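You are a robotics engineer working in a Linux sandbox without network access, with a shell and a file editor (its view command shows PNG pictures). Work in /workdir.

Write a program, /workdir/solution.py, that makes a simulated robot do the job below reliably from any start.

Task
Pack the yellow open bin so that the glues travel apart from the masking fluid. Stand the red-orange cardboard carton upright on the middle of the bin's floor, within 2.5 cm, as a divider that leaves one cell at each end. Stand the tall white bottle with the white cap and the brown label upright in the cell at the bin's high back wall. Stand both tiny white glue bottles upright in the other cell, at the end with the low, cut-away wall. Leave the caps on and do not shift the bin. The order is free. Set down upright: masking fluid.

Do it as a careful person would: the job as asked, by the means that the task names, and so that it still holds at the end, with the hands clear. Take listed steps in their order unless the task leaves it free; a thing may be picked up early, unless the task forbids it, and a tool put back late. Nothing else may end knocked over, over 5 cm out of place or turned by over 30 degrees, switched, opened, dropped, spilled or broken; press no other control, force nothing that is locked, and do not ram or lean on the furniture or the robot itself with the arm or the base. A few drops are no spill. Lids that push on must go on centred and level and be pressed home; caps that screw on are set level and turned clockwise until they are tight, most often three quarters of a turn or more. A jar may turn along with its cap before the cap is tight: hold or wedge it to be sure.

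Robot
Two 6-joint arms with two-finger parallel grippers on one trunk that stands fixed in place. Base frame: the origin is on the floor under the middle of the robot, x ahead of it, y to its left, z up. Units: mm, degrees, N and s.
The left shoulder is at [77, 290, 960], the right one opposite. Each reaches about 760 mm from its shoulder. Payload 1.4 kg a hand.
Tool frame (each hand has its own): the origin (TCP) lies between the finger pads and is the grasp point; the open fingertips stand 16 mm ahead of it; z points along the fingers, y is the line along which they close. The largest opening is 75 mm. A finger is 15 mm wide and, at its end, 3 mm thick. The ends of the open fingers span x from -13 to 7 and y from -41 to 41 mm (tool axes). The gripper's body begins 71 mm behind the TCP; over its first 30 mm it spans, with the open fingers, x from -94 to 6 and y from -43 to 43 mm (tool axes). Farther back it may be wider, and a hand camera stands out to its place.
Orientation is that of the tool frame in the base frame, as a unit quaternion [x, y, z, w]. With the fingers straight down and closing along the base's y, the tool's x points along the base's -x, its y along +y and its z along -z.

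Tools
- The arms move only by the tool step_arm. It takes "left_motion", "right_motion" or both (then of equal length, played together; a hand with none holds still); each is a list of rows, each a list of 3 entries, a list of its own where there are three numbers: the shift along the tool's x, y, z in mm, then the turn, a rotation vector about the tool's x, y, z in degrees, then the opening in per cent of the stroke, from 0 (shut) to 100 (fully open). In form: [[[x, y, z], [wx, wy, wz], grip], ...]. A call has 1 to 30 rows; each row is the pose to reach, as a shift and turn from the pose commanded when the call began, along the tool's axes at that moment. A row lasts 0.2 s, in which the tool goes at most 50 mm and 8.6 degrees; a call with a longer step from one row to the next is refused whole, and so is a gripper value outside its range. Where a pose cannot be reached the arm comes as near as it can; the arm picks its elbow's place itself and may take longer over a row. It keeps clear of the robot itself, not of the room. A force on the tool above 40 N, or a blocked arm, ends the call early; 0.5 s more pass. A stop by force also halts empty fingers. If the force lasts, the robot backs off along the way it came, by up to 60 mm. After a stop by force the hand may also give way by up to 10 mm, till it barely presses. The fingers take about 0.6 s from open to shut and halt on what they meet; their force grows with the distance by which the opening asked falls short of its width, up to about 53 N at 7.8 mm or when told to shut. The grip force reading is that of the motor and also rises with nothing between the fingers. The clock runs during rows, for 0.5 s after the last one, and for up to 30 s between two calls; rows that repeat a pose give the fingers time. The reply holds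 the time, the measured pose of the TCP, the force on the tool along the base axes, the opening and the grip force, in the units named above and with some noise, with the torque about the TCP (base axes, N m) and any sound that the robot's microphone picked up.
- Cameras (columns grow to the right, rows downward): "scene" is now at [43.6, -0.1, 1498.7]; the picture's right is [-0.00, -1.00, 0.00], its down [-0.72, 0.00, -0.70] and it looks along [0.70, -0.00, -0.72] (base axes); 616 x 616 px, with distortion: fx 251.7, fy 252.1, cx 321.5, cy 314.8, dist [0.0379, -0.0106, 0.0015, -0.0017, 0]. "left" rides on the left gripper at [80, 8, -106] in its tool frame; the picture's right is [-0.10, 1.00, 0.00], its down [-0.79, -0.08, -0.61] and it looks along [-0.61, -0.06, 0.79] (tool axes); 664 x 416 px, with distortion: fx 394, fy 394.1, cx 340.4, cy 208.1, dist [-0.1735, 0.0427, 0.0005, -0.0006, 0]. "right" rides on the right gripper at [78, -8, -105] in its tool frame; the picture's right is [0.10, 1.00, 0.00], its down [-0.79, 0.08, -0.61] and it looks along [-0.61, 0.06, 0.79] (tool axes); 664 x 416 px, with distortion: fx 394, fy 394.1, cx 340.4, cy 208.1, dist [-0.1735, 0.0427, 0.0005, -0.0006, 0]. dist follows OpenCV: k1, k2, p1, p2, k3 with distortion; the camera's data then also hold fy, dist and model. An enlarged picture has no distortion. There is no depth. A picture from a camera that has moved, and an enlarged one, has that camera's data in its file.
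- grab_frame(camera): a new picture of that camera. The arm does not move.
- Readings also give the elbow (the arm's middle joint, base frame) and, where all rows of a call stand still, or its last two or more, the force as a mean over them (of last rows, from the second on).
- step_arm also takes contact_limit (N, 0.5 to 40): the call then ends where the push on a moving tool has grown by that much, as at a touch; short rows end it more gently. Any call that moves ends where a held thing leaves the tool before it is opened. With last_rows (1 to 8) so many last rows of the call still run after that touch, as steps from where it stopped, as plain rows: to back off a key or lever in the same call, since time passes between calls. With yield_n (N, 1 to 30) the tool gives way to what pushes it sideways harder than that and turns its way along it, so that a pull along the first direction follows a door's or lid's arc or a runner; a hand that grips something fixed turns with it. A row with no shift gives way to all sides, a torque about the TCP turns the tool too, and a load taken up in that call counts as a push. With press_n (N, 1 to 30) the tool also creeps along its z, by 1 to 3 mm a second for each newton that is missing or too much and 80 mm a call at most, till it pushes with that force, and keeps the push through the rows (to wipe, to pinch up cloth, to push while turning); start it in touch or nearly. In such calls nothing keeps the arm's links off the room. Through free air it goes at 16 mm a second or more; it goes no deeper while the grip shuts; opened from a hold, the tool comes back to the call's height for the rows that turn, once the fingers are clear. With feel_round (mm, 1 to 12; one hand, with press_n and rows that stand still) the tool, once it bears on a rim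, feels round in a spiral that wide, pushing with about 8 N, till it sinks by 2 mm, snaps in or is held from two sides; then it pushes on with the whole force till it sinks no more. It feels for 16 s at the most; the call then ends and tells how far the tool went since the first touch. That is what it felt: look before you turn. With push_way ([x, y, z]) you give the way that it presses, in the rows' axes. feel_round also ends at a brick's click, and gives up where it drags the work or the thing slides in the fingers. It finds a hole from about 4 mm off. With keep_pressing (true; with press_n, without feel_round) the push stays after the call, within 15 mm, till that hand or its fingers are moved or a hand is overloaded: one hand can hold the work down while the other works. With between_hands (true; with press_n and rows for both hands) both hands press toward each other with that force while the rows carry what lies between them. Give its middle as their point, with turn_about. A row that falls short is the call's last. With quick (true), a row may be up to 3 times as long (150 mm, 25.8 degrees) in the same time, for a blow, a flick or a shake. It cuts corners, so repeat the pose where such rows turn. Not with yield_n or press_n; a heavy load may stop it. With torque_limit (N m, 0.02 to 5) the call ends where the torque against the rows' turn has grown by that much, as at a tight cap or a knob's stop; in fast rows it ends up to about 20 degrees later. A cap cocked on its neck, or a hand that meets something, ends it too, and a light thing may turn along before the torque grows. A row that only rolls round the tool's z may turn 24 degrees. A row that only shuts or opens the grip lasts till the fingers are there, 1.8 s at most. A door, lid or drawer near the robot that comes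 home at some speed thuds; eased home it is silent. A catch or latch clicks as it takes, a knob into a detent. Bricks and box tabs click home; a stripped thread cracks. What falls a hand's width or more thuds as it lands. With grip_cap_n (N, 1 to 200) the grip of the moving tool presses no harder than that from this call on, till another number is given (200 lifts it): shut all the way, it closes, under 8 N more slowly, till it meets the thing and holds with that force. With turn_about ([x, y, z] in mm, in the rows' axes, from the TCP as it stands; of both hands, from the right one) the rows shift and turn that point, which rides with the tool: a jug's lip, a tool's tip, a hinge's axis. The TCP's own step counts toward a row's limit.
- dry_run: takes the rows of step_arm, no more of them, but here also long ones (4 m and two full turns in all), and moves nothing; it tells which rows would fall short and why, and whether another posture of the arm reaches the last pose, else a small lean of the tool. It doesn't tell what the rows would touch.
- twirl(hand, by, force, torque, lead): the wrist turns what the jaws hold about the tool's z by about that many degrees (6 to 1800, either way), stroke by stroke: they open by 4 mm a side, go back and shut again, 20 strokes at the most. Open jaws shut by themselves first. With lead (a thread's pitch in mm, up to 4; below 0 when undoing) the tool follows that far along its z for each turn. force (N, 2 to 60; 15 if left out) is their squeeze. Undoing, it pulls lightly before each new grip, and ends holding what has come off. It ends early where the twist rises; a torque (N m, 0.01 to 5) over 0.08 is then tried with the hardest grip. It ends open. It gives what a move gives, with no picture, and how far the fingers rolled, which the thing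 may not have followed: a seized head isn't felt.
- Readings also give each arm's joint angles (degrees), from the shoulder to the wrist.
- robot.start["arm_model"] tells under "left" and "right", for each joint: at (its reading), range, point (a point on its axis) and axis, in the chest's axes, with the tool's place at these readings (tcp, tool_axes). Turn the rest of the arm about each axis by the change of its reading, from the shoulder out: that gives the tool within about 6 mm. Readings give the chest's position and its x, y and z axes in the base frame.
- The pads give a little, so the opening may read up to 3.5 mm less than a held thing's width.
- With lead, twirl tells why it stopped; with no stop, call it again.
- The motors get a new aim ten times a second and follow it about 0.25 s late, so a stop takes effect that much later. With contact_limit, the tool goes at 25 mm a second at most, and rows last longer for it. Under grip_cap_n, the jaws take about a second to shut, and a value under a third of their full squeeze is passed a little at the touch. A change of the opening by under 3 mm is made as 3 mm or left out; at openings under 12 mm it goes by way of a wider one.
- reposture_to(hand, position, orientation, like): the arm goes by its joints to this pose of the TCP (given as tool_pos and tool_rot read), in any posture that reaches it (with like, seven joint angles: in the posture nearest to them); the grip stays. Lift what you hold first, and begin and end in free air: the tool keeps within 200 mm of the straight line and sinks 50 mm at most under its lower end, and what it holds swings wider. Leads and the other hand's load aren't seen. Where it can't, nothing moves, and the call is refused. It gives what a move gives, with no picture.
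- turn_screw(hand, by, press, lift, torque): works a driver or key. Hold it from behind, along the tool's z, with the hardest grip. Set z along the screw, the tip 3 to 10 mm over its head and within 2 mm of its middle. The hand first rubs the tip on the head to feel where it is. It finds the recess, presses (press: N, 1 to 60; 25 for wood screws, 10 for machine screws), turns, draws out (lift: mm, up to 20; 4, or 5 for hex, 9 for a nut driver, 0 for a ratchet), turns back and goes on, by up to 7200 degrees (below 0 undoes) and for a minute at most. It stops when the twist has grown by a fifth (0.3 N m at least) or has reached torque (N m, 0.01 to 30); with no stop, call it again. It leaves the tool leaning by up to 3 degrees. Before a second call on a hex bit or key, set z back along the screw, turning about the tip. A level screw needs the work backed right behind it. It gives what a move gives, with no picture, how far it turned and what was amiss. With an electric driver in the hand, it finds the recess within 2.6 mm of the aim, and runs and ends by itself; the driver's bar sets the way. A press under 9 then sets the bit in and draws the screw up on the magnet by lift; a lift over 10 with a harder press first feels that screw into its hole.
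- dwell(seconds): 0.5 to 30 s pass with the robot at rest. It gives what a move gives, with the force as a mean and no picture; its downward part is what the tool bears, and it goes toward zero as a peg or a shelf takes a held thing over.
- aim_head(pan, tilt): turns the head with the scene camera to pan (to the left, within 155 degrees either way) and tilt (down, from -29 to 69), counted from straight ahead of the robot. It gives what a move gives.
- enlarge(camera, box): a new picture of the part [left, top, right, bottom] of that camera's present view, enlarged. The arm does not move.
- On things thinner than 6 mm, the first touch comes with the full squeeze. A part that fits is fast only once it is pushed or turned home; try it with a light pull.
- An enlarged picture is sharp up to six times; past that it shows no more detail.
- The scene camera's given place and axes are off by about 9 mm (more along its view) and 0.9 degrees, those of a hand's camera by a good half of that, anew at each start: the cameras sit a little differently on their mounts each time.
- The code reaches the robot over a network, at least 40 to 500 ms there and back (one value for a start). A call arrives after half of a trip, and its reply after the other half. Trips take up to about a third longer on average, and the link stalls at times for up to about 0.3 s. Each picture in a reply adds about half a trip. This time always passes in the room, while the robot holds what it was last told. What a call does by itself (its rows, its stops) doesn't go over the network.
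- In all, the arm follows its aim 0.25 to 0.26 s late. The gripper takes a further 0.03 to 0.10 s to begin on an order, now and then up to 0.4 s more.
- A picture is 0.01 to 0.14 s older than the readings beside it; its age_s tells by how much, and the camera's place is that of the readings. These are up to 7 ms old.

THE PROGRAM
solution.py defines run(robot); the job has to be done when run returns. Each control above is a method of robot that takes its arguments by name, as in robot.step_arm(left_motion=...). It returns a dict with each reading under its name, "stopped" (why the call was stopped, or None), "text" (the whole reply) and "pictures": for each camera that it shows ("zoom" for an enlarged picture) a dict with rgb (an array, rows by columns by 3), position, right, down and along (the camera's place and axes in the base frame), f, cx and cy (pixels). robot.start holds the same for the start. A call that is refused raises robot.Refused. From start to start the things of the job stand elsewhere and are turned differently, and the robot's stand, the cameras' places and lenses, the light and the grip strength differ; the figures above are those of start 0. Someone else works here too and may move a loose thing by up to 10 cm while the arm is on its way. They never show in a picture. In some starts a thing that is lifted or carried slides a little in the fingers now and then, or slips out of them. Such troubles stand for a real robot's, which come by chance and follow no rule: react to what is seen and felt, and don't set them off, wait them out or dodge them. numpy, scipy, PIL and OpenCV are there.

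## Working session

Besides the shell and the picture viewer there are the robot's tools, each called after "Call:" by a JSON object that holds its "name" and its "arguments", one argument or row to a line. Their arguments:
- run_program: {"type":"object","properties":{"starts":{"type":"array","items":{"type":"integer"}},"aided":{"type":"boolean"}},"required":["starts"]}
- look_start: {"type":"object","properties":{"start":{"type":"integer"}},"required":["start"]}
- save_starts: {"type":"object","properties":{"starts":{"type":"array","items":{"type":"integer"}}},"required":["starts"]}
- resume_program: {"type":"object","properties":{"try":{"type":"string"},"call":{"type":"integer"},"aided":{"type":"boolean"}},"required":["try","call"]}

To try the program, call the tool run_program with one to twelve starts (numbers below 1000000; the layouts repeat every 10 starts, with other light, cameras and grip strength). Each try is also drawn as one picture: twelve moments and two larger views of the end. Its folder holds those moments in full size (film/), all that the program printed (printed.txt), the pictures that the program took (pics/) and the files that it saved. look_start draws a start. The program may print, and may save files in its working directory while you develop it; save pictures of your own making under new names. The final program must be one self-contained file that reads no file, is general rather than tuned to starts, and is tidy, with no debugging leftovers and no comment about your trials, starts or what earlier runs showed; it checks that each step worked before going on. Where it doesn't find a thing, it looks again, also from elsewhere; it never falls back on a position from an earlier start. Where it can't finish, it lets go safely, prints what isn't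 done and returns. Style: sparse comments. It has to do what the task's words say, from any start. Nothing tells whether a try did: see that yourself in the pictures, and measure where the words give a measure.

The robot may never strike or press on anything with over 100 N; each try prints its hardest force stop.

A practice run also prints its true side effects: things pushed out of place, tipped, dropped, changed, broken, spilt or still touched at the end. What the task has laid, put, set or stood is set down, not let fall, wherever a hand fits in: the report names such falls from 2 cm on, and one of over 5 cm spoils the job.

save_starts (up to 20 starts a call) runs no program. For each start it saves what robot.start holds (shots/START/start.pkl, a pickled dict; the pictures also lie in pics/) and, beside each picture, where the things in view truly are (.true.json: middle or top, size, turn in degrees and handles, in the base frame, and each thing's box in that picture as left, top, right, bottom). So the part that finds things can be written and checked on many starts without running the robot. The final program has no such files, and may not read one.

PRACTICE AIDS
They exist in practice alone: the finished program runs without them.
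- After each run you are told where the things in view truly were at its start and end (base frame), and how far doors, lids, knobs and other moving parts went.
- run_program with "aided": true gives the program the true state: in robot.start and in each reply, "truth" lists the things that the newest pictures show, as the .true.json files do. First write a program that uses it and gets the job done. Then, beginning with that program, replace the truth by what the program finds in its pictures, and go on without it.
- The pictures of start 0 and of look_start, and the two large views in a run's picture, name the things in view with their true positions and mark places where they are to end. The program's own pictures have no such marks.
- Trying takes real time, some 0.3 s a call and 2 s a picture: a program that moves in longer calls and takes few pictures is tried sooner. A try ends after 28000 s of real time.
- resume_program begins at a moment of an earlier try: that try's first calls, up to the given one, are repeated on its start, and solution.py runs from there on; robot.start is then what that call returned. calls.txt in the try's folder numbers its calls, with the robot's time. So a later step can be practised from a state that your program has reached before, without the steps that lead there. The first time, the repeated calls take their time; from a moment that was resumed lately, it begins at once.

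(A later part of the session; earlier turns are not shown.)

View /workdir/dev/m0.png

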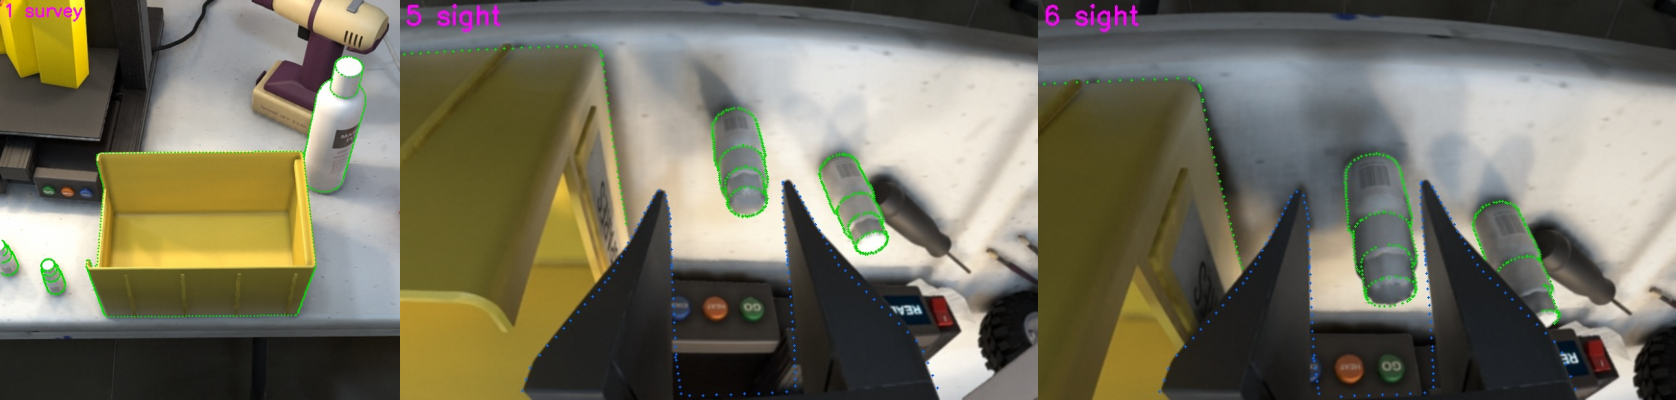

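```bash
cd /workdir; ls dev dev/src; wc -l dev/src/*.py
```

```text
dev:
base.py
build.py
devtail.py
e1.py
e2.py
e3.py
errs.sh
herr.pkl
hook_dump.py
kin.py
lib.py
looks.py
m0.png
m1.png
m2.png
replay.py
rp.sh
sh.py
sh2.py
slides.py
src
surv.py
t1.py
t10.py
t11.py
t12.py
t13.py
t14.py
t15.py
t16.py
t17.py
t18.py
t2.py
t3.py
t4.py
t5.py
t6.py
t7.py
t8.py
t9.py
ws

dev/src:
a_geom.py
b_models.py
c_view.py
d_arm.py
e_job.py
  183 dev/src/a_geom.py
   42 dev/src/b_models.py
  295 dev/src/c_view.py
  215 dev/src/d_arm.py
  482 dev/src/e_job.py
 1217 total
```

```bash
cd /workdir/dev; cat src/e_job.py
```

```text
# ---------------------------------------------------------------- planning

Grip = collections.namedtuple("Grip", "width weight squeeze height pitches opening release near far")
GRIPS = {GLUE: Grip(22, 0.0, 30, 43, (5, 10, 1, 16, 24, 32), 44, 34, 48, 130),
         CARTON: Grip(60, 1.0, 30, 95, (40, 46, 34, 52, 28, 58), STROKE, STROKE, 85, 160),
         FLUID: Grip(56, 4.4, 45, 138, (64, 58, 70, 52), STROKE, STROKE, 75, 150)}
TRAVEL = TABLE + 290


def cheapest(options, cost):
    """Of (bias, option) pairs, the least bias + cost and its option."""
    least, chosen = np.inf, None
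    for bias, option in sorted(options, key=lambda pair: pair[0]):
        if bias >= least:
            break
        total = bias + cost(option)
        if total < least:
            least, chosen = total, option
    return least, chosen


def crowding(bodies, others, wanted=14):
    gap = np.inf
    for body, other in itertools.product(bodies, others):
        gap = min(gap, body.gap(other))
        if gap < 2:
            return np.inf
    return max(0, wanted - gap) ** 2 / 10


def strain(hand, poses):
    spare = hand.spare(poses)
    return np.inf if spare < 1 else max(0, 12 - spare) ** 2 / 20


def backed(pose, distance):
    return pose @ Pose((0, 0, -distance))


def raised(pose):
    """A pose at travelling height over this one, drawn a little toward the robot."""
    heading = np.clip(wrap(bearing(pose.rot[:, 1]) - 90), -60, 45)
    pitch = np.degrees(np.arccos(-pose.rot[2, 2]))
    return Pose([pose.pos[0] - 25, pose.pos[1], max(pose.pos[2], TRAVEL)], hand_rot(heading, max(pitch, 30)))


def approach(grasp, grip):
    far = backed(grasp, grip.far)
    return [raised(far), far, backed(grasp, grip.near), grasp]


def trace(poses):
    return [p for a, b in zip(poses, poses[1:]) for p in between(a, b, 30, 15)]


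def in_fingers(hand, thing, view, above):
    """A held thing's pose by the hand's picture; then the fit to the head's picture, if any, and its prior."""
    tool, turned = hand.pose.pos, axes6(hand.pose.rot)
    firm = turned @ covariance([2, 1, 2, 1, 2, 1]) @ turned.T
    loose = turned @ covariance([3, 1, 3, 1, 6, 1]) @ turned.T + covariance([0, 0, 6, 0, 0, 0])
    found = []
    for penalty, drop, spread in ((0, 0, firm), (3, 8, loose), (5, 24, loose)):
        slid = thing.at(thing.pose.shifted(0, 0, -drop))
        near = align([(view, slid)], tool, spread)
        merit, pose, fit, prior = near.merit - penalty, near.shift @ slid.pose, None, None
        if above:
            prior = hand.spread() + near.cov + covariance([1.5, 1.5, 1.5, 0.7, 0.7, 0.7])
            fit = align([(above, thing.at(pose))], tool, prior)
            merit += fit.merit
        note("   slide", drop, twist(pose @ thing.pose.inv(), tool), near.support, near.counts, round(near.merit), fit and (twist(fit.shift, tool), round(fit.support, 2), fit.counts, round(fit.merit)))  #dbg
        found.append((merit, pose, fit if fit and fit.support > 0.35 and fit.counts[0] > 40 else None, prior))
    return max(found, key=lambda f: f[0])[1:]


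# ---------------------------------------------------------------- the job

class Job:
    def __init__(self, robot):
        self.robot = robot
        self.hands = [Hand(robot, "left"), Hand(robot, "right")]
        self.head = None
        self.bin = Thing("bin", BIN)
        self.carton, self.fluid = Thing("carton", CARTON), Thing("masking fluid", FLUID)
        self.glues = [Thing("first glue", GLUE), Thing("second glue", GLUE)]
        self.items = [*self.glues, self.carton, self.fluid]

    def known(self, but=None):
        return [t.at(t.pose) for t in [self.bin, *self.items] if t.pose and t is not but]

    def in_bin(self, points):
        return (np.abs(self.bin.pose.local(points)[..., :2]) < [112, 70]).all(-1)

    def in_place(self, thing):
        if not (thing.pose and thing.upright and self.in_bin(thing.pose.pos)):
            return False
        x, y, _ = self.bin.pose.local(thing.pose.pos)
        return {CARTON: np.hypot(x, y) < 18, FLUID: x < -45, GLUE: x > 42}[thing.kind]

    # -- looking with the head

    def zoom(self, point, half=70):
        view = self.head.zoom(point, half)
        view.blockers = [hand.body() for hand in self.hands] + self.known()
        return view

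    def find_bin(self):
        self.head = Head(self.robot)
        rots = [turn(0, 0, yaw) for yaw in range(0, 360, 8)]
        for guess in scan(self.head.whole, self.bin, rots, grid((250, 750), (-450, 450), 10), 2):
            view = self.head.zoom(guess.middle, 55)
            poses = [guess.pose.changed([0, 0, 0, 0, 0, yaw]) for yaw in (0, 180)]
            fit, pose = max(((align([(view, self.bin.at(p))], guess.middle, [12, 12, 6, 0.6, 0.6, 5]), p) for p in poses),
                            key=lambda pair: pair[0].merit)
            note("bin", fit.support)  #dbg
            if fit.support > 0.5:
                pose = fit.shift @ pose
                self.bin.pose = Pose([*pose.pos[:2], TABLE], turn(0, 0, pose.yaw))
                self.head.correction = self.bin.pose @ pose.inv()
                return
        raise Trouble("the bin was not found")

    def settle(self, view, thing, spread=4.0):
        """Fit a resting thing to a picture; returns it and the fit."""
        yaw = 1.5 * spread if thing.kind is CARTON or not thing.upright else 0.15 * spread
        fit = Fit([(view, thing)], thing.middle, [spread, spread, 0.3, 0.1, 0.1, yaw], 2 * spread * view.scale(thing.middle))
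        pose = fit.shift @ thing.pose
        level = Pose([*pose.pos[:2], thing.pose.pos[2]], turn(0, 0, turn_of(fit.shift.rot)[2]) @ thing.pose.rot)
        return thing.at(level), fit

    def search(self, views, thing, rots):
        step = 6 if thing.kind is CARTON else 3.5
        spots = grid(self.bin.pose.pos[0] + np.array([-130, 290]), self.bin.pose.pos[1] + np.array([-580, 580]), step)
        spots[self.in_bin(spots), 2] += FLOOR
        found = []
        for view in views:
            view.blockers = [hand.body() for hand in self.hands] + self.known(thing)
            for guess in scan(view, thing, rots, spots, 3):
                guess, fit = self.settle(view, guess)
                if fit.support > 0.5 and all(guess.gap(other) > -5 for other in self.known(thing)):
                    found.append((fit.support * min(1, 0.4 + 0.75 * fit.shares[0]), guess.pose))
        note("search", thing.name, [(round(s, 2), p.pos.round().tolist()) for s, p in sorted(found, key=lambda f: -f[0])[:4]])  #dbg
        return max(found, key=lambda pair: pair[0], default=(0, None))

    def survey(self):
        if not self.bin.pose:
            self.find_bin()
        views = [self.zoom(self.bin.pose.pos + [50, y, 60]) for y in (0, 340, -340)]
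        box_, fit = self.settle(views[0], self.bin)
        note("bin", box_.pose.pos, box_.pose.yaw, fit.support)  #dbg
        if fit.support < 0.45:
            self.bin.pose = None
            return self.survey()
        self.bin.pose = box_.pose
        for thing in self.items:
            if thing.pose:
                view = min(views, key=lambda v: np.abs(v.project(thing.middle) - v.size / 2).max())
                seen, fit = self.settle(view, thing)
                note("recheck", thing.name, seen.pose.pos, seen.pose.pos - thing.pose.pos, fit.support, fit.shares)  #dbg
                thing.pose = seen.pose if fit.support > (0.35 if self.in_place(thing) else 0.55) else None
        for thing in (self.carton, self.fluid, *self.glues):
            if not thing.pose:
                rots = [turn(0, 0, yaw) for yaw in (range(0, 90, 10) if thing is self.carton else [0])]
                score, pose = self.search(views, thing, rots)
                thing.pose = pose if score > 0.56 else None
        for view in views:  #dbg
            view.blockers = self.known()  #dbg
            show("survey", view, self.known())  #dbg

    # -- looking with a hand

    def look(self, hand):
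        """A picture from the hand, lined up with the resting things."""
        view = hand.snap()
        hand.aim(view, self.known())
        tries = []
        for more in (0, 0.1, 1):
            cov = hand.cov + more * covariance(hand.DOUBT)
            fit = align([(view, t) for t in self.known(hand.held)], hand.pose.pos, hand.spread(cov))
            note("look", twist(fit.shift.inv(), hand.pose.pos), np.round(100 * fit.supports), fit.counts, np.sqrt(np.diag(fit.cov)), more, round(fit.merit))  #dbg
            tries.append((fit.merit - 6 * len(tries), fit, cov))
            if (fit.supports[fit.counts > 25] > 0.55).all():
                break
        _, fit, cov = max(tries, key=lambda t: t[0])
        if fit.counts[0] > 60 and fit.supports[0] < 0.3:
            raise Trouble("the bin is not where it was")
        if (fit.supports[fit.counts > 25] > 0.45).any():
            hand.cov = cov
            hand.learn(fit.shift.inv(), hand.spread(), fit.cov)
            hand.aim(view, self.known())
        return view

    def sight(self, hand, thing):
        """Check that the thing still rests where it was, and refine its place."""
        view = self.look(hand)
        seen, fit = self.settle(view, thing, 2.5)
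        note("sight", seen.pose.pos - thing.pose.pos, fit.support, fit.shares)  #dbg
        show("sight", view, self.known(thing) + [seen, hand.body(parts=jaw_parts)])  #dbg
        if fit.support < 0.42:
            raise Trouble(f"the {thing.name} is not where it was")
        thing.pose = seen.pose

    def watch(self, hand):
        """Measure how the held thing lies in the fingers, and where that is."""
        thing = hand.held
        self.check_hold(hand)
        view = self.look(hand)
        above = None if thing.kind is GLUE else self.zoom(thing.middle - [0, 0, 40], 60)
        note("  before", err(self, thing))  #dbg
        hook(self, hand, view, above)  #dbg
        pose, fit, prior = in_fingers(hand, thing, view, above)
        if fit:
            pose = fit.shift @ pose
            hand.learn(fit.shift, prior, fit.cov)
        hand.hold_at(pose)
        show("watch", view, self.known() + [hand.body(parts=jaw_parts)])  #dbg
        above and show("watch", above, self.known() + [hand.body(parts=jaw_parts)])  #dbg
        note("held", thing.pose.pos, thing.pose.tilt, "grip at", thing.pose.local(hand.pose.pos), err(self, thing))  #dbg

    def check_hold(self, hand):
        thing = hand.held
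        if hand.width < 0.35 * GRIPS[thing.kind].width:
            hand.held, hand.load, thing.pose = None, 0.0, None
            raise Trouble(f"the {thing.name} is not in the fingers")

    # -- choosing

    def goals(self, thing):
        """(bias, spot in the bin, heading from the bin's axis) for setting a thing down."""
        ahead = -self.bin.pose.yaw
        if thing.kind is GLUE:
            spots = [(0, 85, 12), (0.5, 85, -12), (4, 80, 12), (10, 70, 12)]
            placed = [self.bin.pose.local(other.pose.pos)[1] for other in self.glues if self.in_place(other)]
            spots += [(y * first / 200, x, y) for x in (57, 54) for y in (-9, 9, -14, 14) for first in placed]
            return [(bias + (a / 8) ** 2, (x, y), 180 + a) for bias, x, y in spots for a in (0, 8, -8, 16, -16)]
        if thing.kind is CARTON:
            return [((wrap(side - ahead) / 45) ** 2 + (a / 7) ** 2, (4, 0), side + a)
                    for side in range(0, 360, 90) for a in (0, 10, -10, 20, -20)]
        face = -30
        if self.in_place(self.carton):
            face = self.bin.pose.local(self.carton.pose(CARTON.solid.corners))[:, 0].min()
        return [((wrap(a - ahead) / 90) ** 2 + (wrap(a) / 50) ** 2, ((face - 105) / 2, 0), a) for a in range(0, 360, 15)]

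    def choose_goal(self, hand, thing, hold):
        """The cost and pose for the thing in the bin; its x axis shows the hand's heading."""
        grip, others = GRIPS[thing.kind], self.known(thing)

        def cost(goal):
            tool = goal @ hold.inv()
            lifts = [tool.shifted(0, 0, z) for z in ((0, 45, 90) if thing.kind is GLUE else (0, 50, 100, 145))]
            leaving = [tool, backed(tool, grip.near / 2), backed(tool, grip.near)]
            total = crowding([thing.at(goal)], others)
            total += total < np.inf and strain(hand, lifts + leaving)
            return total + (total < np.inf and crowding(
                [hand.body(p, grip.release) for p in leaving] + [hand.body(p, grip.width) for p in lifts[1:]], others))

        return cheapest([(bias, self.bin.pose @ Pose([*spot, FLOOR], turn(0, 0, heading)))
                         for bias, spot, heading in self.goals(thing)], cost)

    def choose_heading(self, hand, thing, hold):
        grip, others = GRIPS[thing.kind], self.known(thing)
        headings = thing.pose.yaw + np.arange(0, 360, 90) if thing.kind is CARTON else self.bin.pose.yaw + np.arange(0, 360, 7.5)
        inward = -10 if hand.side == "left" else 10

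        def cost(heading):
            grasp = Pose(thing.pose.pos, turn(0, 0, heading)) @ hold.inv()
            way = approach(grasp, grip)
            lift = grasp.shifted(0, 0, 95 if thing.kind is GLUE else 150)
            total = strain(hand, way + [lift])
            total += total < np.inf and crowding([hand.body(grasp, grip.opening)], [thing], 7.5)
            return total + (total < np.inf and crowding(
                [hand.body(p, grip.opening) for p in trace(way + [lift])], others, 20))

        return cheapest([((wrap(h - inward) / 30) ** 2, wrap(h)) for h in headings if abs(wrap(h)) < 125], cost)

    def choose_grasp(self, thing):
        """The hand, the thing's pose in it and the heading to take it from."""
        grip, headings = GRIPS[thing.kind], {}
        beside = "left" if thing.pose.pos[1] > self.bin.pose.pos[1] else "right"
        if self.in_bin(thing.pose.pos):
            beside = "left" if (thing.kind is GLUE) == (self.bin.pose.rot[1, 0] > 0) else "right"

        def cost(option):
            total = self.choose_goal(*option[:1], thing, option[1])[0]
            if total < np.inf:
                more, headings[option] = self.choose_heading(option[0], thing, option[1])
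                total += more
            note("option", option[0].side, option[1].inv().tilt, total, headings.get(option))  #dbg
            return total

        options = [(1.5 * rank + 25 * (hand.side != beside), (hand, Pose((0, 0, grip.height), hand_rot(0, pitch)).inv()))
                   for hand in self.hands for rank, pitch in enumerate(grip.pitches)]
        _, option = cheapest(options, cost)
        if not option:
            raise Trouble(f"no hand can take the {thing.name} to its place")
        return (*option, headings[option])

    def choose_route(self, hand, goal):
        """Poses of the held thing that bring it over the goal."""
        thing = hand.held
        start, others = thing.pose, self.known(thing)
        options = []
        for bias, height in ((0, 95), (3, 150), (12, 235)):
            lift, above = (Pose([*p.pos[:2], TABLE + height], p.rot) for p in (start, goal))
            gate = above.shifted(self.bin.pose.rot[:, 0] * (150 - self.bin.pose.local(above.pos)[0]))
            near = Pose([min(lift.pos[0], above.pos[0]), *lift.pos[1:]], lift.rot)
            options += [(bias, [lift, gate, above])] * (height < RIM)
            options += [(bias + 1, [lift, above]), (bias + 4, [lift, near, above])]

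        def cost(route):
            poses = trace(route)
            tools = [p @ hand.hold.inv() for p in poses]
            total = crowding([thing.at(p) for p in poses] + [hand.body(p) for p in tools], others, 18)
            return total + (total < np.inf and strain(hand, tools))

        total, route = cheapest(options, cost)
        if not route:
            raise Trouble(f"there is no clear way for the {thing.name}")
        note("route", total, [p.pos.round().tolist() for p in route])  #dbg
        return route

    def choose_exit(self, hand, back):
        """Poses that take the open hand off a thing and up to travelling height."""
        clear, others = backed(hand.pose, back), self.known()
        inward = unit((hand.chain.points[0] - clear.pos) * [1, 1, 0])
        options = []
        for rise, swing, shift in itertools.product((70, 45), (0, 10, 20, 30), (0, 25, 50)):
            above = clear.shifted(rise * UP + shift * inward) @ Pose(rot=turn(0, -swing, 0))
            options.append((swing / 10 + shift / 20 + (70 - rise) / 25, [clear, above, raised(above)]))

        def cost(way):
            total = strain(hand, trace(way))
            return total + (total < np.inf and crowding([hand.body(p) for p in trace(way)], others))

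        total, way = cheapest(options, cost)
        note("exit", total, way and clear.delta(way[1]))  #dbg
        return way or options[0][1]

    # -- handling

    def pick(self, hand, thing, hold, heading):
        grip = GRIPS[thing.kind]

        def way():
            yaw = heading + (wrap(thing.pose.yaw - heading, 90) if thing.kind is CARTON else 0)
            thing.pose = Pose(thing.pose.pos, turn(0, 0, yaw))
            return approach(thing.pose @ hold.inv(), grip)

        hand.opening = grip.opening
        hand.trail = way()[:1]
        hand.move(way()[0], step=36)
        if not hand.tips:
            self.look(hand)
        for stage in (1, 2):
            hand.trail = way()[:stage]
            hand.move(way()[stage], within=4)
            self.sight(hand, thing)
        if np.linalg.norm(hand.pose.delta(way()[2])) > 3:
            hand.move(way()[2], within=2.5)
        hand.trail = way()[:3]
        hand.move(way()[3], step=15, within=2.5)
        self.sight(hand, thing)
        if np.linalg.norm(hand.pose.delta(way()[3])) > 3:
            hand.move(way()[3], step=15, within=2.5)
        hand.set_opening(0, grip_cap_n=grip.squeeze)
        hand.held, hand.hold = thing, hand.pose.inv() @ thing.pose
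        hand.hold.pos[1] = hold.pos[1]
        hand.cov += 2 * covariance(hand.DRIFT)
        self.check_hold(hand)
        if grip.weight:
            hand.bear(grip.weight)

    def carry(self, hand, *poses, **options):
        """Move the held thing through the poses."""
        try:
            hand.move(*(p @ hand.hold.inv() for p in poses), **options)
        finally:
            self.check_hold(hand)

    def set_down(self, hand, goal):
        thing = hand.held
        top = thing.pose.pos[2] - goal.pos[2]
        for height in [top] + [h for h in (70, 14) if h < top - 25]:
            for _ in range(3):
                aim = goal.shifted(0, 0, height)
                self.carry(hand, aim, step=18, within=3)
                self.watch(hand)
                if np.linalg.norm(thing.pose.delta(aim) * [1, 1, 0.4, 1, 1, 0.5]) < 4:
                    break
        for _ in range(4):
            before = thing.pose.pos[2]
            reading = hand.as_read(goal.shifted(0, 0, -3) @ hand.hold.inv(), hand.joints)[0]
            hand.send(between(hand.reading, reading, 3, 2), contact_limit=22)
            self.check_hold(hand)
            height = thing.pose.pos[2] - goal.pos[2]
            note("touch", thing.pose.pos - goal.pos, thing.pose.tilt, err(self, thing))  #dbg
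            if height < 2.5 or before - thing.pose.pos[2] < 1.5:
                break
        if height > 9:
            raise Trouble(f"something is in the way of the {thing.name}")
        self.let_go(hand, goal.pos[2])

    def let_go(self, hand, level):
        thing = hand.held
        grip = GRIPS[thing.kind]
        if hand.load:
            hand.bear(0)
        note("down", thing.pose.pos, thing.pose.tilt, err(self, thing))  #dbg
        thing.pose = Pose([*thing.pose.pos[:2], level], turn(0, 0, thing.pose.yaw))
        hand.held = None
        hand.set_opening(grip.release)
        hand.trail = self.choose_exit(hand, grip.near)[::-1]

    def put_back(self, hand, origin):
        try:
            self.carry(hand, *self.choose_route(hand, origin), step=20)
            self.set_down(hand, origin)
        except Trouble as trouble:
            print(trouble)
            if hand.held:
                level = TABLE + FLOOR * self.in_bin(hand.held.pose.pos)
                reading = hand.reading.shifted(0, 0, level - TABLE - hand.held.height)
                hand.send(between(hand.reading, reading, 10, 2)[:30], contact_limit=22)
                self.let_go(hand, level)

    def withdraw(self, hand):
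        while hand.trail:
            hand.move(hand.trail.pop(), step=20 if len(hand.trail) > 1 else 36)
        side = 1 if hand.side == "left" else -1
        hand.move(Pose([280, side * 420, TABLE + 360], hand_rot(0, 30)), step=36)

    def transfer(self, thing):
        hand, hold, heading = self.choose_grasp(thing)
        level = thing.pose.pos[2]
        try:
            self.pick(hand, thing, hold, heading)
            origin = Pose([*thing.pose.pos[:2], level], turn(0, 0, thing.pose.yaw))
            self.carry(hand, thing.pose.shifted(0, 0, 35), step=15)
            self.watch(hand)
            goal = self.choose_goal(hand, thing, hand.hold)[1]
            if not goal:
                raise Trouble(f"there is no room for the {thing.name}")
            note("goal", self.bin.pose.local(goal.pos), goal.yaw)  #dbg
            hand.trail = []
            self.carry(hand, *self.choose_route(hand, goal), step=25)
            self.set_down(hand, goal)
        except Trouble as trouble:
            print(trouble)
            note("TROUBLE", trouble)  #dbg
            if hand.held:
                hand.trail = []
                self.put_back(hand, origin)
            hand.set_opening(GRIPS[thing.kind].release)
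            if not hand.trail:
                hand.trail = self.choose_exit(hand, 0)[::-1]
        self.withdraw(hand)

    def pack(self):
        for hand in self.hands:
            hand.trail = [Pose([hand.pose.pos[0] - 20, hand.pose.pos[1], TRAVEL + 10], hand_rot(0, 20))]
            self.withdraw(hand)
        for _ in range(10):
            self.survey()
            self.glues.sort(key=lambda t: np.linalg.norm(t.middle - self.bin.middle) if t.pose else np.inf)
            self.items = [*self.glues, self.carton, self.fluid]
            left = [t for t in self.items if not self.in_place(t)]
            if not left:
                return
            if not left[0].pose:
                raise Trouble(f"the {left[0].name} was not found")
            self.transfer(left[0])


def run(robot):
    job = Job(robot)
    try:
        job.pack()
    except Trouble as trouble:
        print("stopped:", trouble)
    left = [t.name for t in job.items if not (job.bin.pose and job.in_place(t))]
    print("not done: " + ", ".join(left) if left else "the bin is packed")
```

```bash
cd /workdir/dev; cat src/a_geom.py src/b_models.py
```

```text
import collections
import copy
import functools
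import itertools

import cv2
import numpy as np
from scipy.spatial import ConvexHull
from scipy.spatial.transform import Rotation

UP = np.array([0.0, 0.0, 1.0])


# ---------------------------------------------------------------- geometry

def turn(*degrees):
    return Rotation.from_rotvec(np.radians(np.ravel(degrees))).as_matrix()


def turn_of(rot):
    return np.degrees(Rotation.from_matrix(rot).as_rotvec())


def unit(v):
    return v / np.maximum(np.linalg.norm(v, axis=-1, keepdims=True), 1e-9)


def wrap(angle, period=360):
    return (angle + period / 2) % period - period / 2


def bearing(v):
    return np.degrees(np.arctan2(v[1], v[0]))


def hand_rot(heading, pitch):
    """Fingers closing level, swung forward from straight down by pitch."""
    return turn(0, 0, heading) @ turn(0, -pitch, 0) @ np.diag([-1.0, 1.0, -1.0])


class Pose:
    def __init__(self, pos=(0, 0, 0), rot=np.eye(3)):
        self.pos, self.rot = np.array(pos, float), np.array(rot, float)

    def __matmul__(self, other):
        return Pose(self.rot @ other.pos + self.pos, self.rot @ other.rot)

    def __call__(self, points):
        return np.asarray(points, float) @ self.rot.T + self.pos

    def local(self, points):
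        return (np.asarray(points, float) - self.pos) @ self.rot

    def inv(self):
        return Pose(-self.pos @ self.rot, self.rot.T)

    def shifted(self, *by):
        return Pose(self.pos + np.ravel(by), self.rot)

    def changed(self, delta, about=None):
        """Shifted by delta[:3] and turned by delta[3:] about a point."""
        about = self.pos if about is None else about
        rot = turn(delta[3:])
        return Pose(about + rot @ (self.pos - about) + delta[:3], rot @ self.rot)

    def delta(self, other):
        return np.r_[other.pos - self.pos, turn_of(other.rot @ self.rot.T)]

    @property
    def yaw(self):
        return bearing(self.rot[:, 0])

    @property
    def tilt(self):
        return np.degrees(np.arccos(np.clip(self.rot[2, 2], -1, 1)))


def twist(shift, about):
    return np.r_[shift(about) - about, turn_of(shift.rot)]


def between(a, b, mm, degrees):
    """Poses from a (left out) to b in steps of at most that size."""
    delta = a.delta(b)
    count = int(max(np.linalg.norm(delta[:3]) / mm, np.linalg.norm(delta[3:]) / degrees)) + 1
    return [a.changed(delta * (i + 1) / count) for i in range(count)]


def axes6(rot):
    return np.kron(np.eye(2), rot)


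def covariance(spread):
    return np.diag(np.square(spread, dtype=float)) if np.ndim(spread) == 1 else spread


class Convex:
    def __init__(self, points):
        hull = ConvexHull(points)
        self.corners = hull.points[hull.vertices]
        _, first, face = np.unique(hull.equations.round(5), axis=0, return_index=True, return_inverse=True)
        self.normals, self.offsets = hull.equations[first, :3], hull.equations[first, 3]
        face = face.ravel()
        edges = [(*np.delete(tri, k), face[i], face[j]) for i, tri in enumerate(hull.simplices)
                 for k, j in enumerate(hull.neighbors[i]) if face[i] < face[j]]
        a, b, self.left, self.right = np.array(edges).T
        self.a, self.b = hull.points[a], hull.points[b]

    def distance(self, points):
        return (points @ self.normals.T + self.offsets).max(-1)

    def entry(self, eye, rays, margin=0.0):
        """Where rays from the eye enter the part, in ray lengths; inf where they miss."""
        slope = rays @ self.normals.T
        t = (margin - self.offsets - self.normals @ eye) / np.where(np.abs(slope) < 1e-9, 1e-9, slope)
        enter = np.where(slope < 0, t, -np.inf).max(-1)
        leave = np.where(slope >= 0, t, np.inf).min(-1)
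        return np.where((enter < leave) & (leave > 0), enter, np.inf)


def along_edges(a, b, spacing):
    ends = np.cumsum(np.linalg.norm(b - a, axis=1))
    s = np.arange(spacing / 2, ends[-1], spacing)
    i = np.searchsorted(ends, s)
    way = unit(b - a)[i]
    return b[i] - way * (ends[i] - s)[:, None], way


class Solid:
    """A union of convex parts."""

    def __init__(self, *parts):
        self.parts = [Convex(np.array(p, float)) for p in parts]
        self.corners = np.vstack([p.corners for p in self.parts])
        self.middle = (self.corners.min(0) + self.corners.max(0)) / 2
        self.bounds = Convex(np.array(box(*zip(self.corners.min(0), self.corners.max(0)))))

    def distance(self, points):
        gaps = self.bounds.distance(points)
        near = gaps < 50
        gaps[near] = np.min([p.distance(points[near]) for p in self.parts], axis=0)
        return gaps

    def entry(self, eye, rays, margin=0.0):
        depths = self.bounds.entry(eye, rays, margin)
        near = depths < np.inf
        depths[near] = np.min([p.entry(eye, rays[near], margin) for p in self.parts], axis=0)
        return depths

    def skeleton(self):
        return np.vstack([self.corners] + [np.r_[along_edges(p.a, p.b, 12)[0], [p.corners.mean(0)]] for p in self.parts])

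    def outline(self, eye, spacing, inner=False):
        """Points of the silhouette as seen from the eye (with inner, of each part), and their outward ways."""
        points, outs = [], []
        for part in self.parts:
            front = part.normals @ eye + part.offsets > 0
            rim = front[part.left] != front[part.right]
            if rim.any():
                p, way = along_edges(part.a[rim], part.b[rim], spacing)
                out = unit(np.cross(way, p - eye))
                points.append(p)
                outs.append(out * np.sign(((p - part.corners.mean(0)) * out).sum(1))[:, None])
        if not points:
            return np.zeros((0, 3)), np.zeros((0, 3))
        points, outs = np.vstack(points), np.vstack(outs)
        free = self.entry(eye, points + 0.3 * outs - eye) > (0.997 if inner else 1e9)
        return points[free], outs[free]


def box(xs, ys, zs):
    return list(itertools.product(xs, ys, zs))


def prism(corners, zs):
    return [(x, y, z) for x, y in corners for z in zs]


def lathe(profile, sides=20):
    angles = np.arange(sides) * 2 * np.pi / sides
    grow = 1 + (np.pi / sides) ** 2 / 6
    return [(grow * r * np.cos(a), grow * r * np.sin(a), z) for r, z in profile for a in angles]


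# ---------------------------------------------------------------- shapes (mm)

TABLE = 740.0
FLOOR = 4.0
RIM = 125.0
# Sections of a finger: z, the two ends in x, the thickness.
FINGER = [(15, -4.5, 7, 3), (-1, -19, 6, 6.5), (-26, -41, 6, 11.5), (-54, -94, 7, 25), (-71, -94, 7, 25)]


def bin_solid():
    """x runs toward the low wall; the walls lean out a little."""
    def part(corners, zs):
        return [(x + np.sign(x) * 4 * z / RIM, y + np.sign(y) * 2 * z / RIM, z) for x, y in corners for z in zs]

    def slab(xs, ys, zs):
        return part(itertools.product(xs, ys), zs)

    parts = [slab((-113.5, -110.5), (-69.5, 69.5), (0, RIM)), slab((110.5, 113.5), (-69.5, 69.5), (0, 70)),
             slab((-110.5, 110.5), (-69, 69), (0, FLOOR)), slab((-110.5, -102), (-66, 66), (105, 118))]
    for s in (1, -1):
        wall = [(-111, 72), (111, 72), (-113.5, 69.5), (113.5, 69.5), (-113.5, 69), (113.5, 69)]
        parts += [part([(x, s * y) for x, y in wall], (0, RIM)), slab((110.5, 113.5), (s * 69.5, s * 61.5), (0, RIM))]
    return Solid(*parts)


def finger_parts(width, levels):
    return [[(x, s * (width / 2 + y), z) for z, x0, x1, thick in pair for x in (x0, x1) for y in (0, thick)]
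            for s in (1, -1) for pair in zip(levels, levels[1:])]


def jaw_parts(width):
    return finger_parts(width, FINGER) + [box((-94, 7), (-43, 43), (-88, -62))]


def hand_parts(width):
    def drum(radius, z0, z1):
        return np.array(lathe([(radius, z0), (radius, z1)], 10)) - [44, 0, 0]

    return jaw_parts(width) + [box((-92, -70), (-18, 18), (-106, -86)), drum(29, -145, -86), drum(75, -260, -140),
                               box((-16, 80), (-13, 13), (-122, -111)), box((68, 102), (-23, 23), (-129, -97))]
```

```bash
cd /workdir/dev; cat src/c_view.py
```

```text
# ---------------------------------------------------------------- pictures

WAYS = 16


def ramp(x, low, high):
    return np.clip((x - low) / (high - low), 0, 1)


def yellow(rgb):
    r, g, b = np.moveaxis(rgb, -1, 0)
    return (g - b) / (g + b + 20) * ramp(g / (r + 1), 0.62, 0.72)


def red(rgb):
    r, g, b = np.moveaxis(rgb, -1, 0)
    return (r - g) / (r + g + 20) * ramp((r - b) / (r + b + 20), 0.10, 0.18)


def pale(rgb):
    top, low = rgb.max(-1), rgb.min(-1)
    return ramp((top - low) / (top + 20), 0.50, 0.36)


def white(rgb):
    return pale(rgb) * ramp(rgb.max(-1), 45, 75)


def dark(rgb):
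    return ramp(rgb.max(-1), 190, 140)


class Kind:
    def __init__(self, solid, colour=None, spacing=3.0, contrast=10.0, margin=0.0):
        self.solid, self.colour, self.spacing, self.contrast, self.margin = solid, colour, spacing, contrast, margin
        self.vivid = colour in (yellow, red)

    def gate(self, inner, outer):
        if not self.vivid:
            return self.colour(inner)
        amount = np.maximum(self.colour(inner), 0.01)
        return ramp(amount, 0.07, 0.13) * ramp(self.colour(outer) / amount, 0.75, 0.55)


BIN = Kind(bin_solid(), yellow, 4.0)
CARTON = Kind(Solid(box((-30, 30), (-30, 30), (0, 125))), red)
FLUID = Kind(Solid(lathe([(25, 0), (28, 4), (28, 153), (26, 161), (21, 168), (14, 172)]),
                   lathe([(15.3, 173), (15.3, 206.5)]), lathe([(15, 206.5), (15, 207)])), pale, 3.0, 7.0)
GLUE = Kind(Solid(lathe([(9.5, 0), (11, 2), (11, 28), (9.5, 32)], 14), lathe([(9.7, 32), (9.7, 44)], 14),
                  lathe([(7.8, 44), (7.6, 55.5)], 14), lathe([(7.5, 55.5), (7.5, 56)], 14)), white, 1.5, 7.0)


@functools.lru_cache(None)
def hand_kind(parts, width):
    return Kind(Solid(*parts(width)), margin=2.0)


class Thing:
    def __init__(self, name, kind, pose=None):
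        self.name, self.kind, self.pose = name, kind, pose

    def at(self, pose):
        return Thing(self.name, self.kind, pose)

    @property
    def middle(self):
        return self.pose(self.kind.solid.middle)

    @property
    def upright(self):
        return self.pose.tilt < 15

    def gap(self, other):
        """About how far two things are apart, leaving out what lies at the table's level."""
        gaps = []
        for a, b in ((self, other), (other, self)):
            points = a.pose(a.kind.solid.skeleton)
            points = points[points[:, 2] > TABLE + FLOOR + 14]
            gaps.append(b.kind.solid.distance(b.pose.local(points)).min(initial=np.inf))
        return min(gaps)

    @property
    def height(self):
        """Of the lowest point, over the table."""
        return self.pose(self.kind.solid.corners)[:, 2].min() - TABLE


class View:
    """A picture with its camera; pose has the axes right, down, along."""

    def __init__(self, picture):
        self.rgb = cv2.GaussianBlur(np.asarray(picture["rgb"], np.float32), (0, 0), 0.7)
        axes = np.array([picture["right"], picture["down"], picture["along"]], float).T
        self.pose = Pose(picture["position"], Rotation.from_matrix(axes).as_matrix())
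        self.focal = np.array([picture["f"], picture.get("fy", picture["f"])], float)
        self.centre = np.array([picture["cx"], picture["cy"]], float)
        self.dist = np.array(picture.get("dist", np.zeros(5)), float)
        self.size = np.array(self.rgb.shape[1::-1])
        self.blockers = []
        self.edge_maps = {}

    def project(self, points):
        p = self.pose.local(points)
        depth = np.maximum(p[..., 2], 0.55 * np.hypot(p[..., 0], p[..., 1]) + 1e-6)
        x, y = p[..., 0] / depth, p[..., 1] / depth
        if self.dist.any():
            k1, k2, p1, p2, k3 = self.dist
            r2 = x * x + y * y
            gain = 1 + r2 * (k1 + r2 * (k2 + r2 * k3))
            x, y = (x * gain + 2 * p1 * x * y + p2 * (r2 + 2 * x * x),
                    y * gain + 2 * p2 * x * y + p1 * (r2 + 2 * y * y))
        return np.stack([x, y], -1) * self.focal + self.centre

    def scale(self, point):
        """Pixels to the millimetre at a point."""
        return self.focal[0] / max(self.pose.local(point)[2], 60.0)

    def inside(self, pixels, margin=3):
        return ((pixels > margin) & (pixels < self.size - 1 - margin)).all(-1)

    def sample(self, pixels):
        grid = pixels.astype(np.float32).reshape(len(pixels), -1, 2)
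        values = cv2.remap(self.rgb, grid, None, cv2.INTER_LINEAR, borderMode=cv2.BORDER_REPLICATE)
        return values.reshape(pixels.shape[:-1] + (3,))

    def shows(self, points, name=None):
        seen = self.inside(self.project(points))
        for other in self.blockers:
            if other.name != name:
                eye = other.pose.local(self.pose.pos)
                seen &= other.kind.solid.entry(eye, other.pose.local(points) - eye, other.kind.margin) > 0.995
        return seen

    def outline(self, thing):
        """The thing's outline: its points, and their outward normals in the picture."""
        kind, pose = thing.kind, thing.pose
        points, outs = kind.solid.outline(pose.local(self.pose.pos), kind.spacing, kind.colour in (pale, white))
        points, outs = pose(points), outs @ pose.rot.T
        pixels = self.project(points)
        way = unit(self.project(points + 0.2 * np.cross(outs, unit(points - self.pose.pos))) - pixels)
        normals = way[:, ::-1] * [1, -1]
        return points, normals * np.sign(((self.project(points + 0.2 * outs) - pixels) * normals).sum(1))[:, None]

    def edge_map(self, kind, radius):
        """For each outward way, how well an edge of this kind shows near each pixel."""
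        if (kind, radius) not in self.edge_maps:
            gx, gy = (cv2.Sobel(self.rgb, cv2.CV_32F, *order) for order in ((1, 0), (0, 1)))
            rows, cols = np.nonzero(cv2.Canny(*(np.int16(8 * g) for g in (gx, gy)), 60, 100, L2gradient=True))
            gradient = np.stack([gx[rows, cols], gy[rows, cols]], -1) / 4
            gradient = gradient[np.arange(len(rows)), (gradient ** 2).sum(-1).argmax(1)]
            strength = 1 - 1 / (1 + (gradient ** 2).sum(1) / kind.contrast ** 2)
            pixels, normals = np.c_[cols, rows], unit(gradient)
            sides = [self.rgb[tuple(np.clip(np.rint(pixels + k * normals), 0, self.size - 1).astype(int).T[::-1])]
                     for k in (-3, 3)]
            maps = np.zeros((WAYS,) + self.rgb.shape[:2], np.uint8)
            for sign in (1, -1):
                value = 255 * strength * kind.gate(*sides[::sign])
                for lean in (-0.5, 0.5):
                    maps[way_index(sign * normals, lean), rows, cols] = value
            disc = cv2.getStructuringElement(cv2.MORPH_ELLIPSE, (2 * radius + 1,) * 2)
            self.edge_maps[kind, radius] = np.array([cv2.GaussianBlur(cv2.dilate(m, disc), (0, 0), radius / 2)
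                                                     for m in maps])
        return self.edge_maps[kind, radius]

    def match(self, kind, radius, points, normals):
        pixels = self.project(points)
        cols, rows = np.moveaxis(np.clip(np.rint(pixels), 0, self.size - 1).astype(int), -1, 0)
        return self.edge_map(kind, radius)[way_index(normals), rows, cols] * self.inside(pixels) / 255


def way_index(normals, lean=0.0):
    return np.rint(np.arctan2(normals[:, 1], normals[:, 0]) * WAYS / (2 * np.pi) + lean).astype(int) % WAYS


class Trace:
    """The edges that a picture shows near the outline of a thing."""

    def __init__(self, view, thing, reach):
        points, normals = view.outline(thing)
        seen = view.shows(points, thing.name)
        self.view, self.count, self.share = view, int(seen.sum()), seen.sum() / max(len(seen), 1)
        if not self.count:
            return
        self.points, self.normals = thing.pose.local(points[seen]), normals[seen]
        self.pixels = view.project(points[seen])
        steps = np.arange(-int(reach) - 5, int(reach) + 6)
        line = self.pixels[:, None] + self.normals[:, None] * steps[:, None]
        way = self.normals[:, None, ::-1] * [1, -1]
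        profile = np.mean([view.sample(line + k * way) for k in (-1.5, 0, 1.5)], axis=0)
        slope = np.linalg.norm(profile[:, 4:-2] - profile[:, 2:-4], axis=-1)
        before, here, after = slope[:, :-2], slope[:, 1:-1], slope[:, 2:]
        peak = (here > before) & (here >= after) & view.inside(line[:, 4:-4], 1)
        self.offsets = steps[4:-4] + 0.5 * (after - before) / np.maximum(2 * here - before - after, 1e-6) * peak
        self.strength = peak * here ** 2 / (here ** 2 + thing.kind.contrast ** 2)
        self.strength *= thing.kind.gate(profile[:, 1:-7], profile[:, 7:-1])

    def targets(self, pose, sigma):
        now = ((self.view.project(pose(self.points)) - self.pixels) * self.normals).sum(1)
        weights = self.strength * np.exp(-0.5 * ((self.offsets - now[:, None]) / sigma) ** 2)
        total = weights.sum(1)
        miss = (weights * self.offsets).sum(1) / (total + 1e-9) - now
        return miss, total / (total + 0.15), weights.max(1)

    def slopes(self, pose, about):
        world = pose(self.points)
        base = self.view.project(world)
        shift = np.stack([((self.view.project(world + 0.1 * e) - base) * self.normals).sum(1) / 0.1
                          for e in np.eye(3)], 1)
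        return np.c_[shift, np.radians(np.cross(world - about, shift))]


class Fit:
    """The rigid shift that lays the outlines of (view, thing) sightings on the pictures' edges.

    spread is the prior on the shift (mm) and turn (degrees) about the given point: six widths or a covariance.
    """

    def __init__(self, sightings, about, spread, reach, shift=Pose()):
        stiff = np.linalg.inv(covariance(spread))
        sigmas = [reach / 2]
        while sigmas[-1] > 1.3:
            sigmas.append(max(1.2, sigmas[-1] * 0.6))
        for sigma in sigmas + sigmas[-1:]:
            traces = [(Trace(view, thing.at(shift @ thing.pose), 2.5 * sigma), thing.pose) for view, thing in sightings]
            active = [(t, pose, t.slopes(shift @ pose, shift(about))) for t, pose in traces if t.count]
            for _ in range(4):
                info, pull = stiff.copy(), -stiff @ twist(shift, about)
                for trace, pose, slope in active:
                    miss, weight, _ = trace.targets(shift @ pose, sigma)
                    weight = weight / (4 * sigma ** 2)
                    info += slope.T @ (slope * weight[:, None])
                    pull += slope.T @ (weight * miss)
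                shift = shift.changed(np.linalg.solve(info, pull), shift(about))
        self.shift, self.cov = shift, np.linalg.inv(info)
        hits = np.array([t.targets(shift @ pose, 1.5)[2].sum() if t.count else 0.0 for t, pose in traces])
        self.counts = np.array([t.count for t, _ in traces])
        self.shares = np.array([t.share for t, _ in traces])
        self.supports = hits / (self.counts + 5)
        self.support = hits.sum() / (self.counts.sum() + 5)
        self.merit = hits.sum() - 0.3 * self.counts.sum() - 0.5 * twist(shift, about) @ stiff @ twist(shift, about)


def align(sightings, about, spread):
    """Like Fit, but from the likeliest of many shifts drawn from the prior."""
    draws = np.random.default_rng(0).normal(size=(2500, 6)) * np.linspace(0, 1.5, 2500)[:, None] ** 0.5
    shifts = draws @ np.linalg.cholesky(covariance(spread)).T
    rots = Rotation.from_rotvec(np.radians(shifts[:, 3:])).as_matrix()
    scores = -0.25 * (draws ** 2).sum(1)
    for view, thing in sightings:
        points, normals = view.outline(thing)
        seen = np.flatnonzero(view.shows(points, thing.name))[::2]
        if len(seen):
            moved = (points[seen] - about) @ rots.transpose(0, 2, 1) + (about + shifts[:, :3])[:, None]
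            scores += view.match(thing.kind, 6, moved, normals[seen]).sum(1)
    starts = [Pose().changed(shifts[i], about) for i in np.argsort(-scores)[:4]]
    return max((Fit(sightings, about, spread, 10, start) for start in starts + [Pose()]), key=lambda f: f.merit)


def rest(kind, rot, spots):
    """Where the origin lies when the thing, so turned, rests with its middle over the spots."""
    offset = -rot @ kind.solid.middle
    offset[2] = -(kind.solid.corners @ rot[2]).min()
    return spots + offset


def scan(view, thing, rots, spots, radius, count=4):
    """The likeliest poses of a thing that rests on one of the spots."""
    kind = thing.kind
    pixels = view.project(spots + [0, 0, kind.solid.middle[2] * rots[0][2, 2]])
    spots, pixels = spots[view.inside(pixels)], pixels[view.inside(pixels)].astype(int)
    if kind.vivid:
        spots = spots[cv2.blur(kind.colour(view.rgb), (3 * radius,) * 2)[pixels[:, 1], pixels[:, 0]] > 0.1]
    cells = np.unique(spots[:, :2] // 100, axis=0, return_inverse=True)[1].ravel()
    found = []
    for rot, cell in itertools.product(rots, np.unique(cells)):
        places = rest(kind, rot, spots[cells == cell])
        points, normals = view.outline(thing.at(Pose(places.mean(0), rot)))
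        pick = np.linspace(0, len(points) - 1, 70).astype(int)
        moved = (points[pick] - places.mean(0)) + places[:, None]
        match = view.match(kind, radius, moved, normals[pick])
        best = np.argsort(-match.mean(1))[:60]
        seen = view.shows(moved[best], thing.name)
        scores = (match[best] * seen).sum(1) / (seen.sum(1) + 15)
        found += [(score, Pose(place, rot)) for score, place in zip(scores, places[best]) if score > 0.25]
    kept = []
    for _, pose in sorted(found, key=lambda f: -f[0]):
        if len(kept) < count and all(np.linalg.norm(thing.at(pose).middle - k.middle) > 15 for k in kept):
            kept.append(thing.at(pose))
    return kept


def grid(xs, ys, step):
    return np.array(box(np.arange(*xs, step), np.arange(*ys, step), [TABLE]))
```

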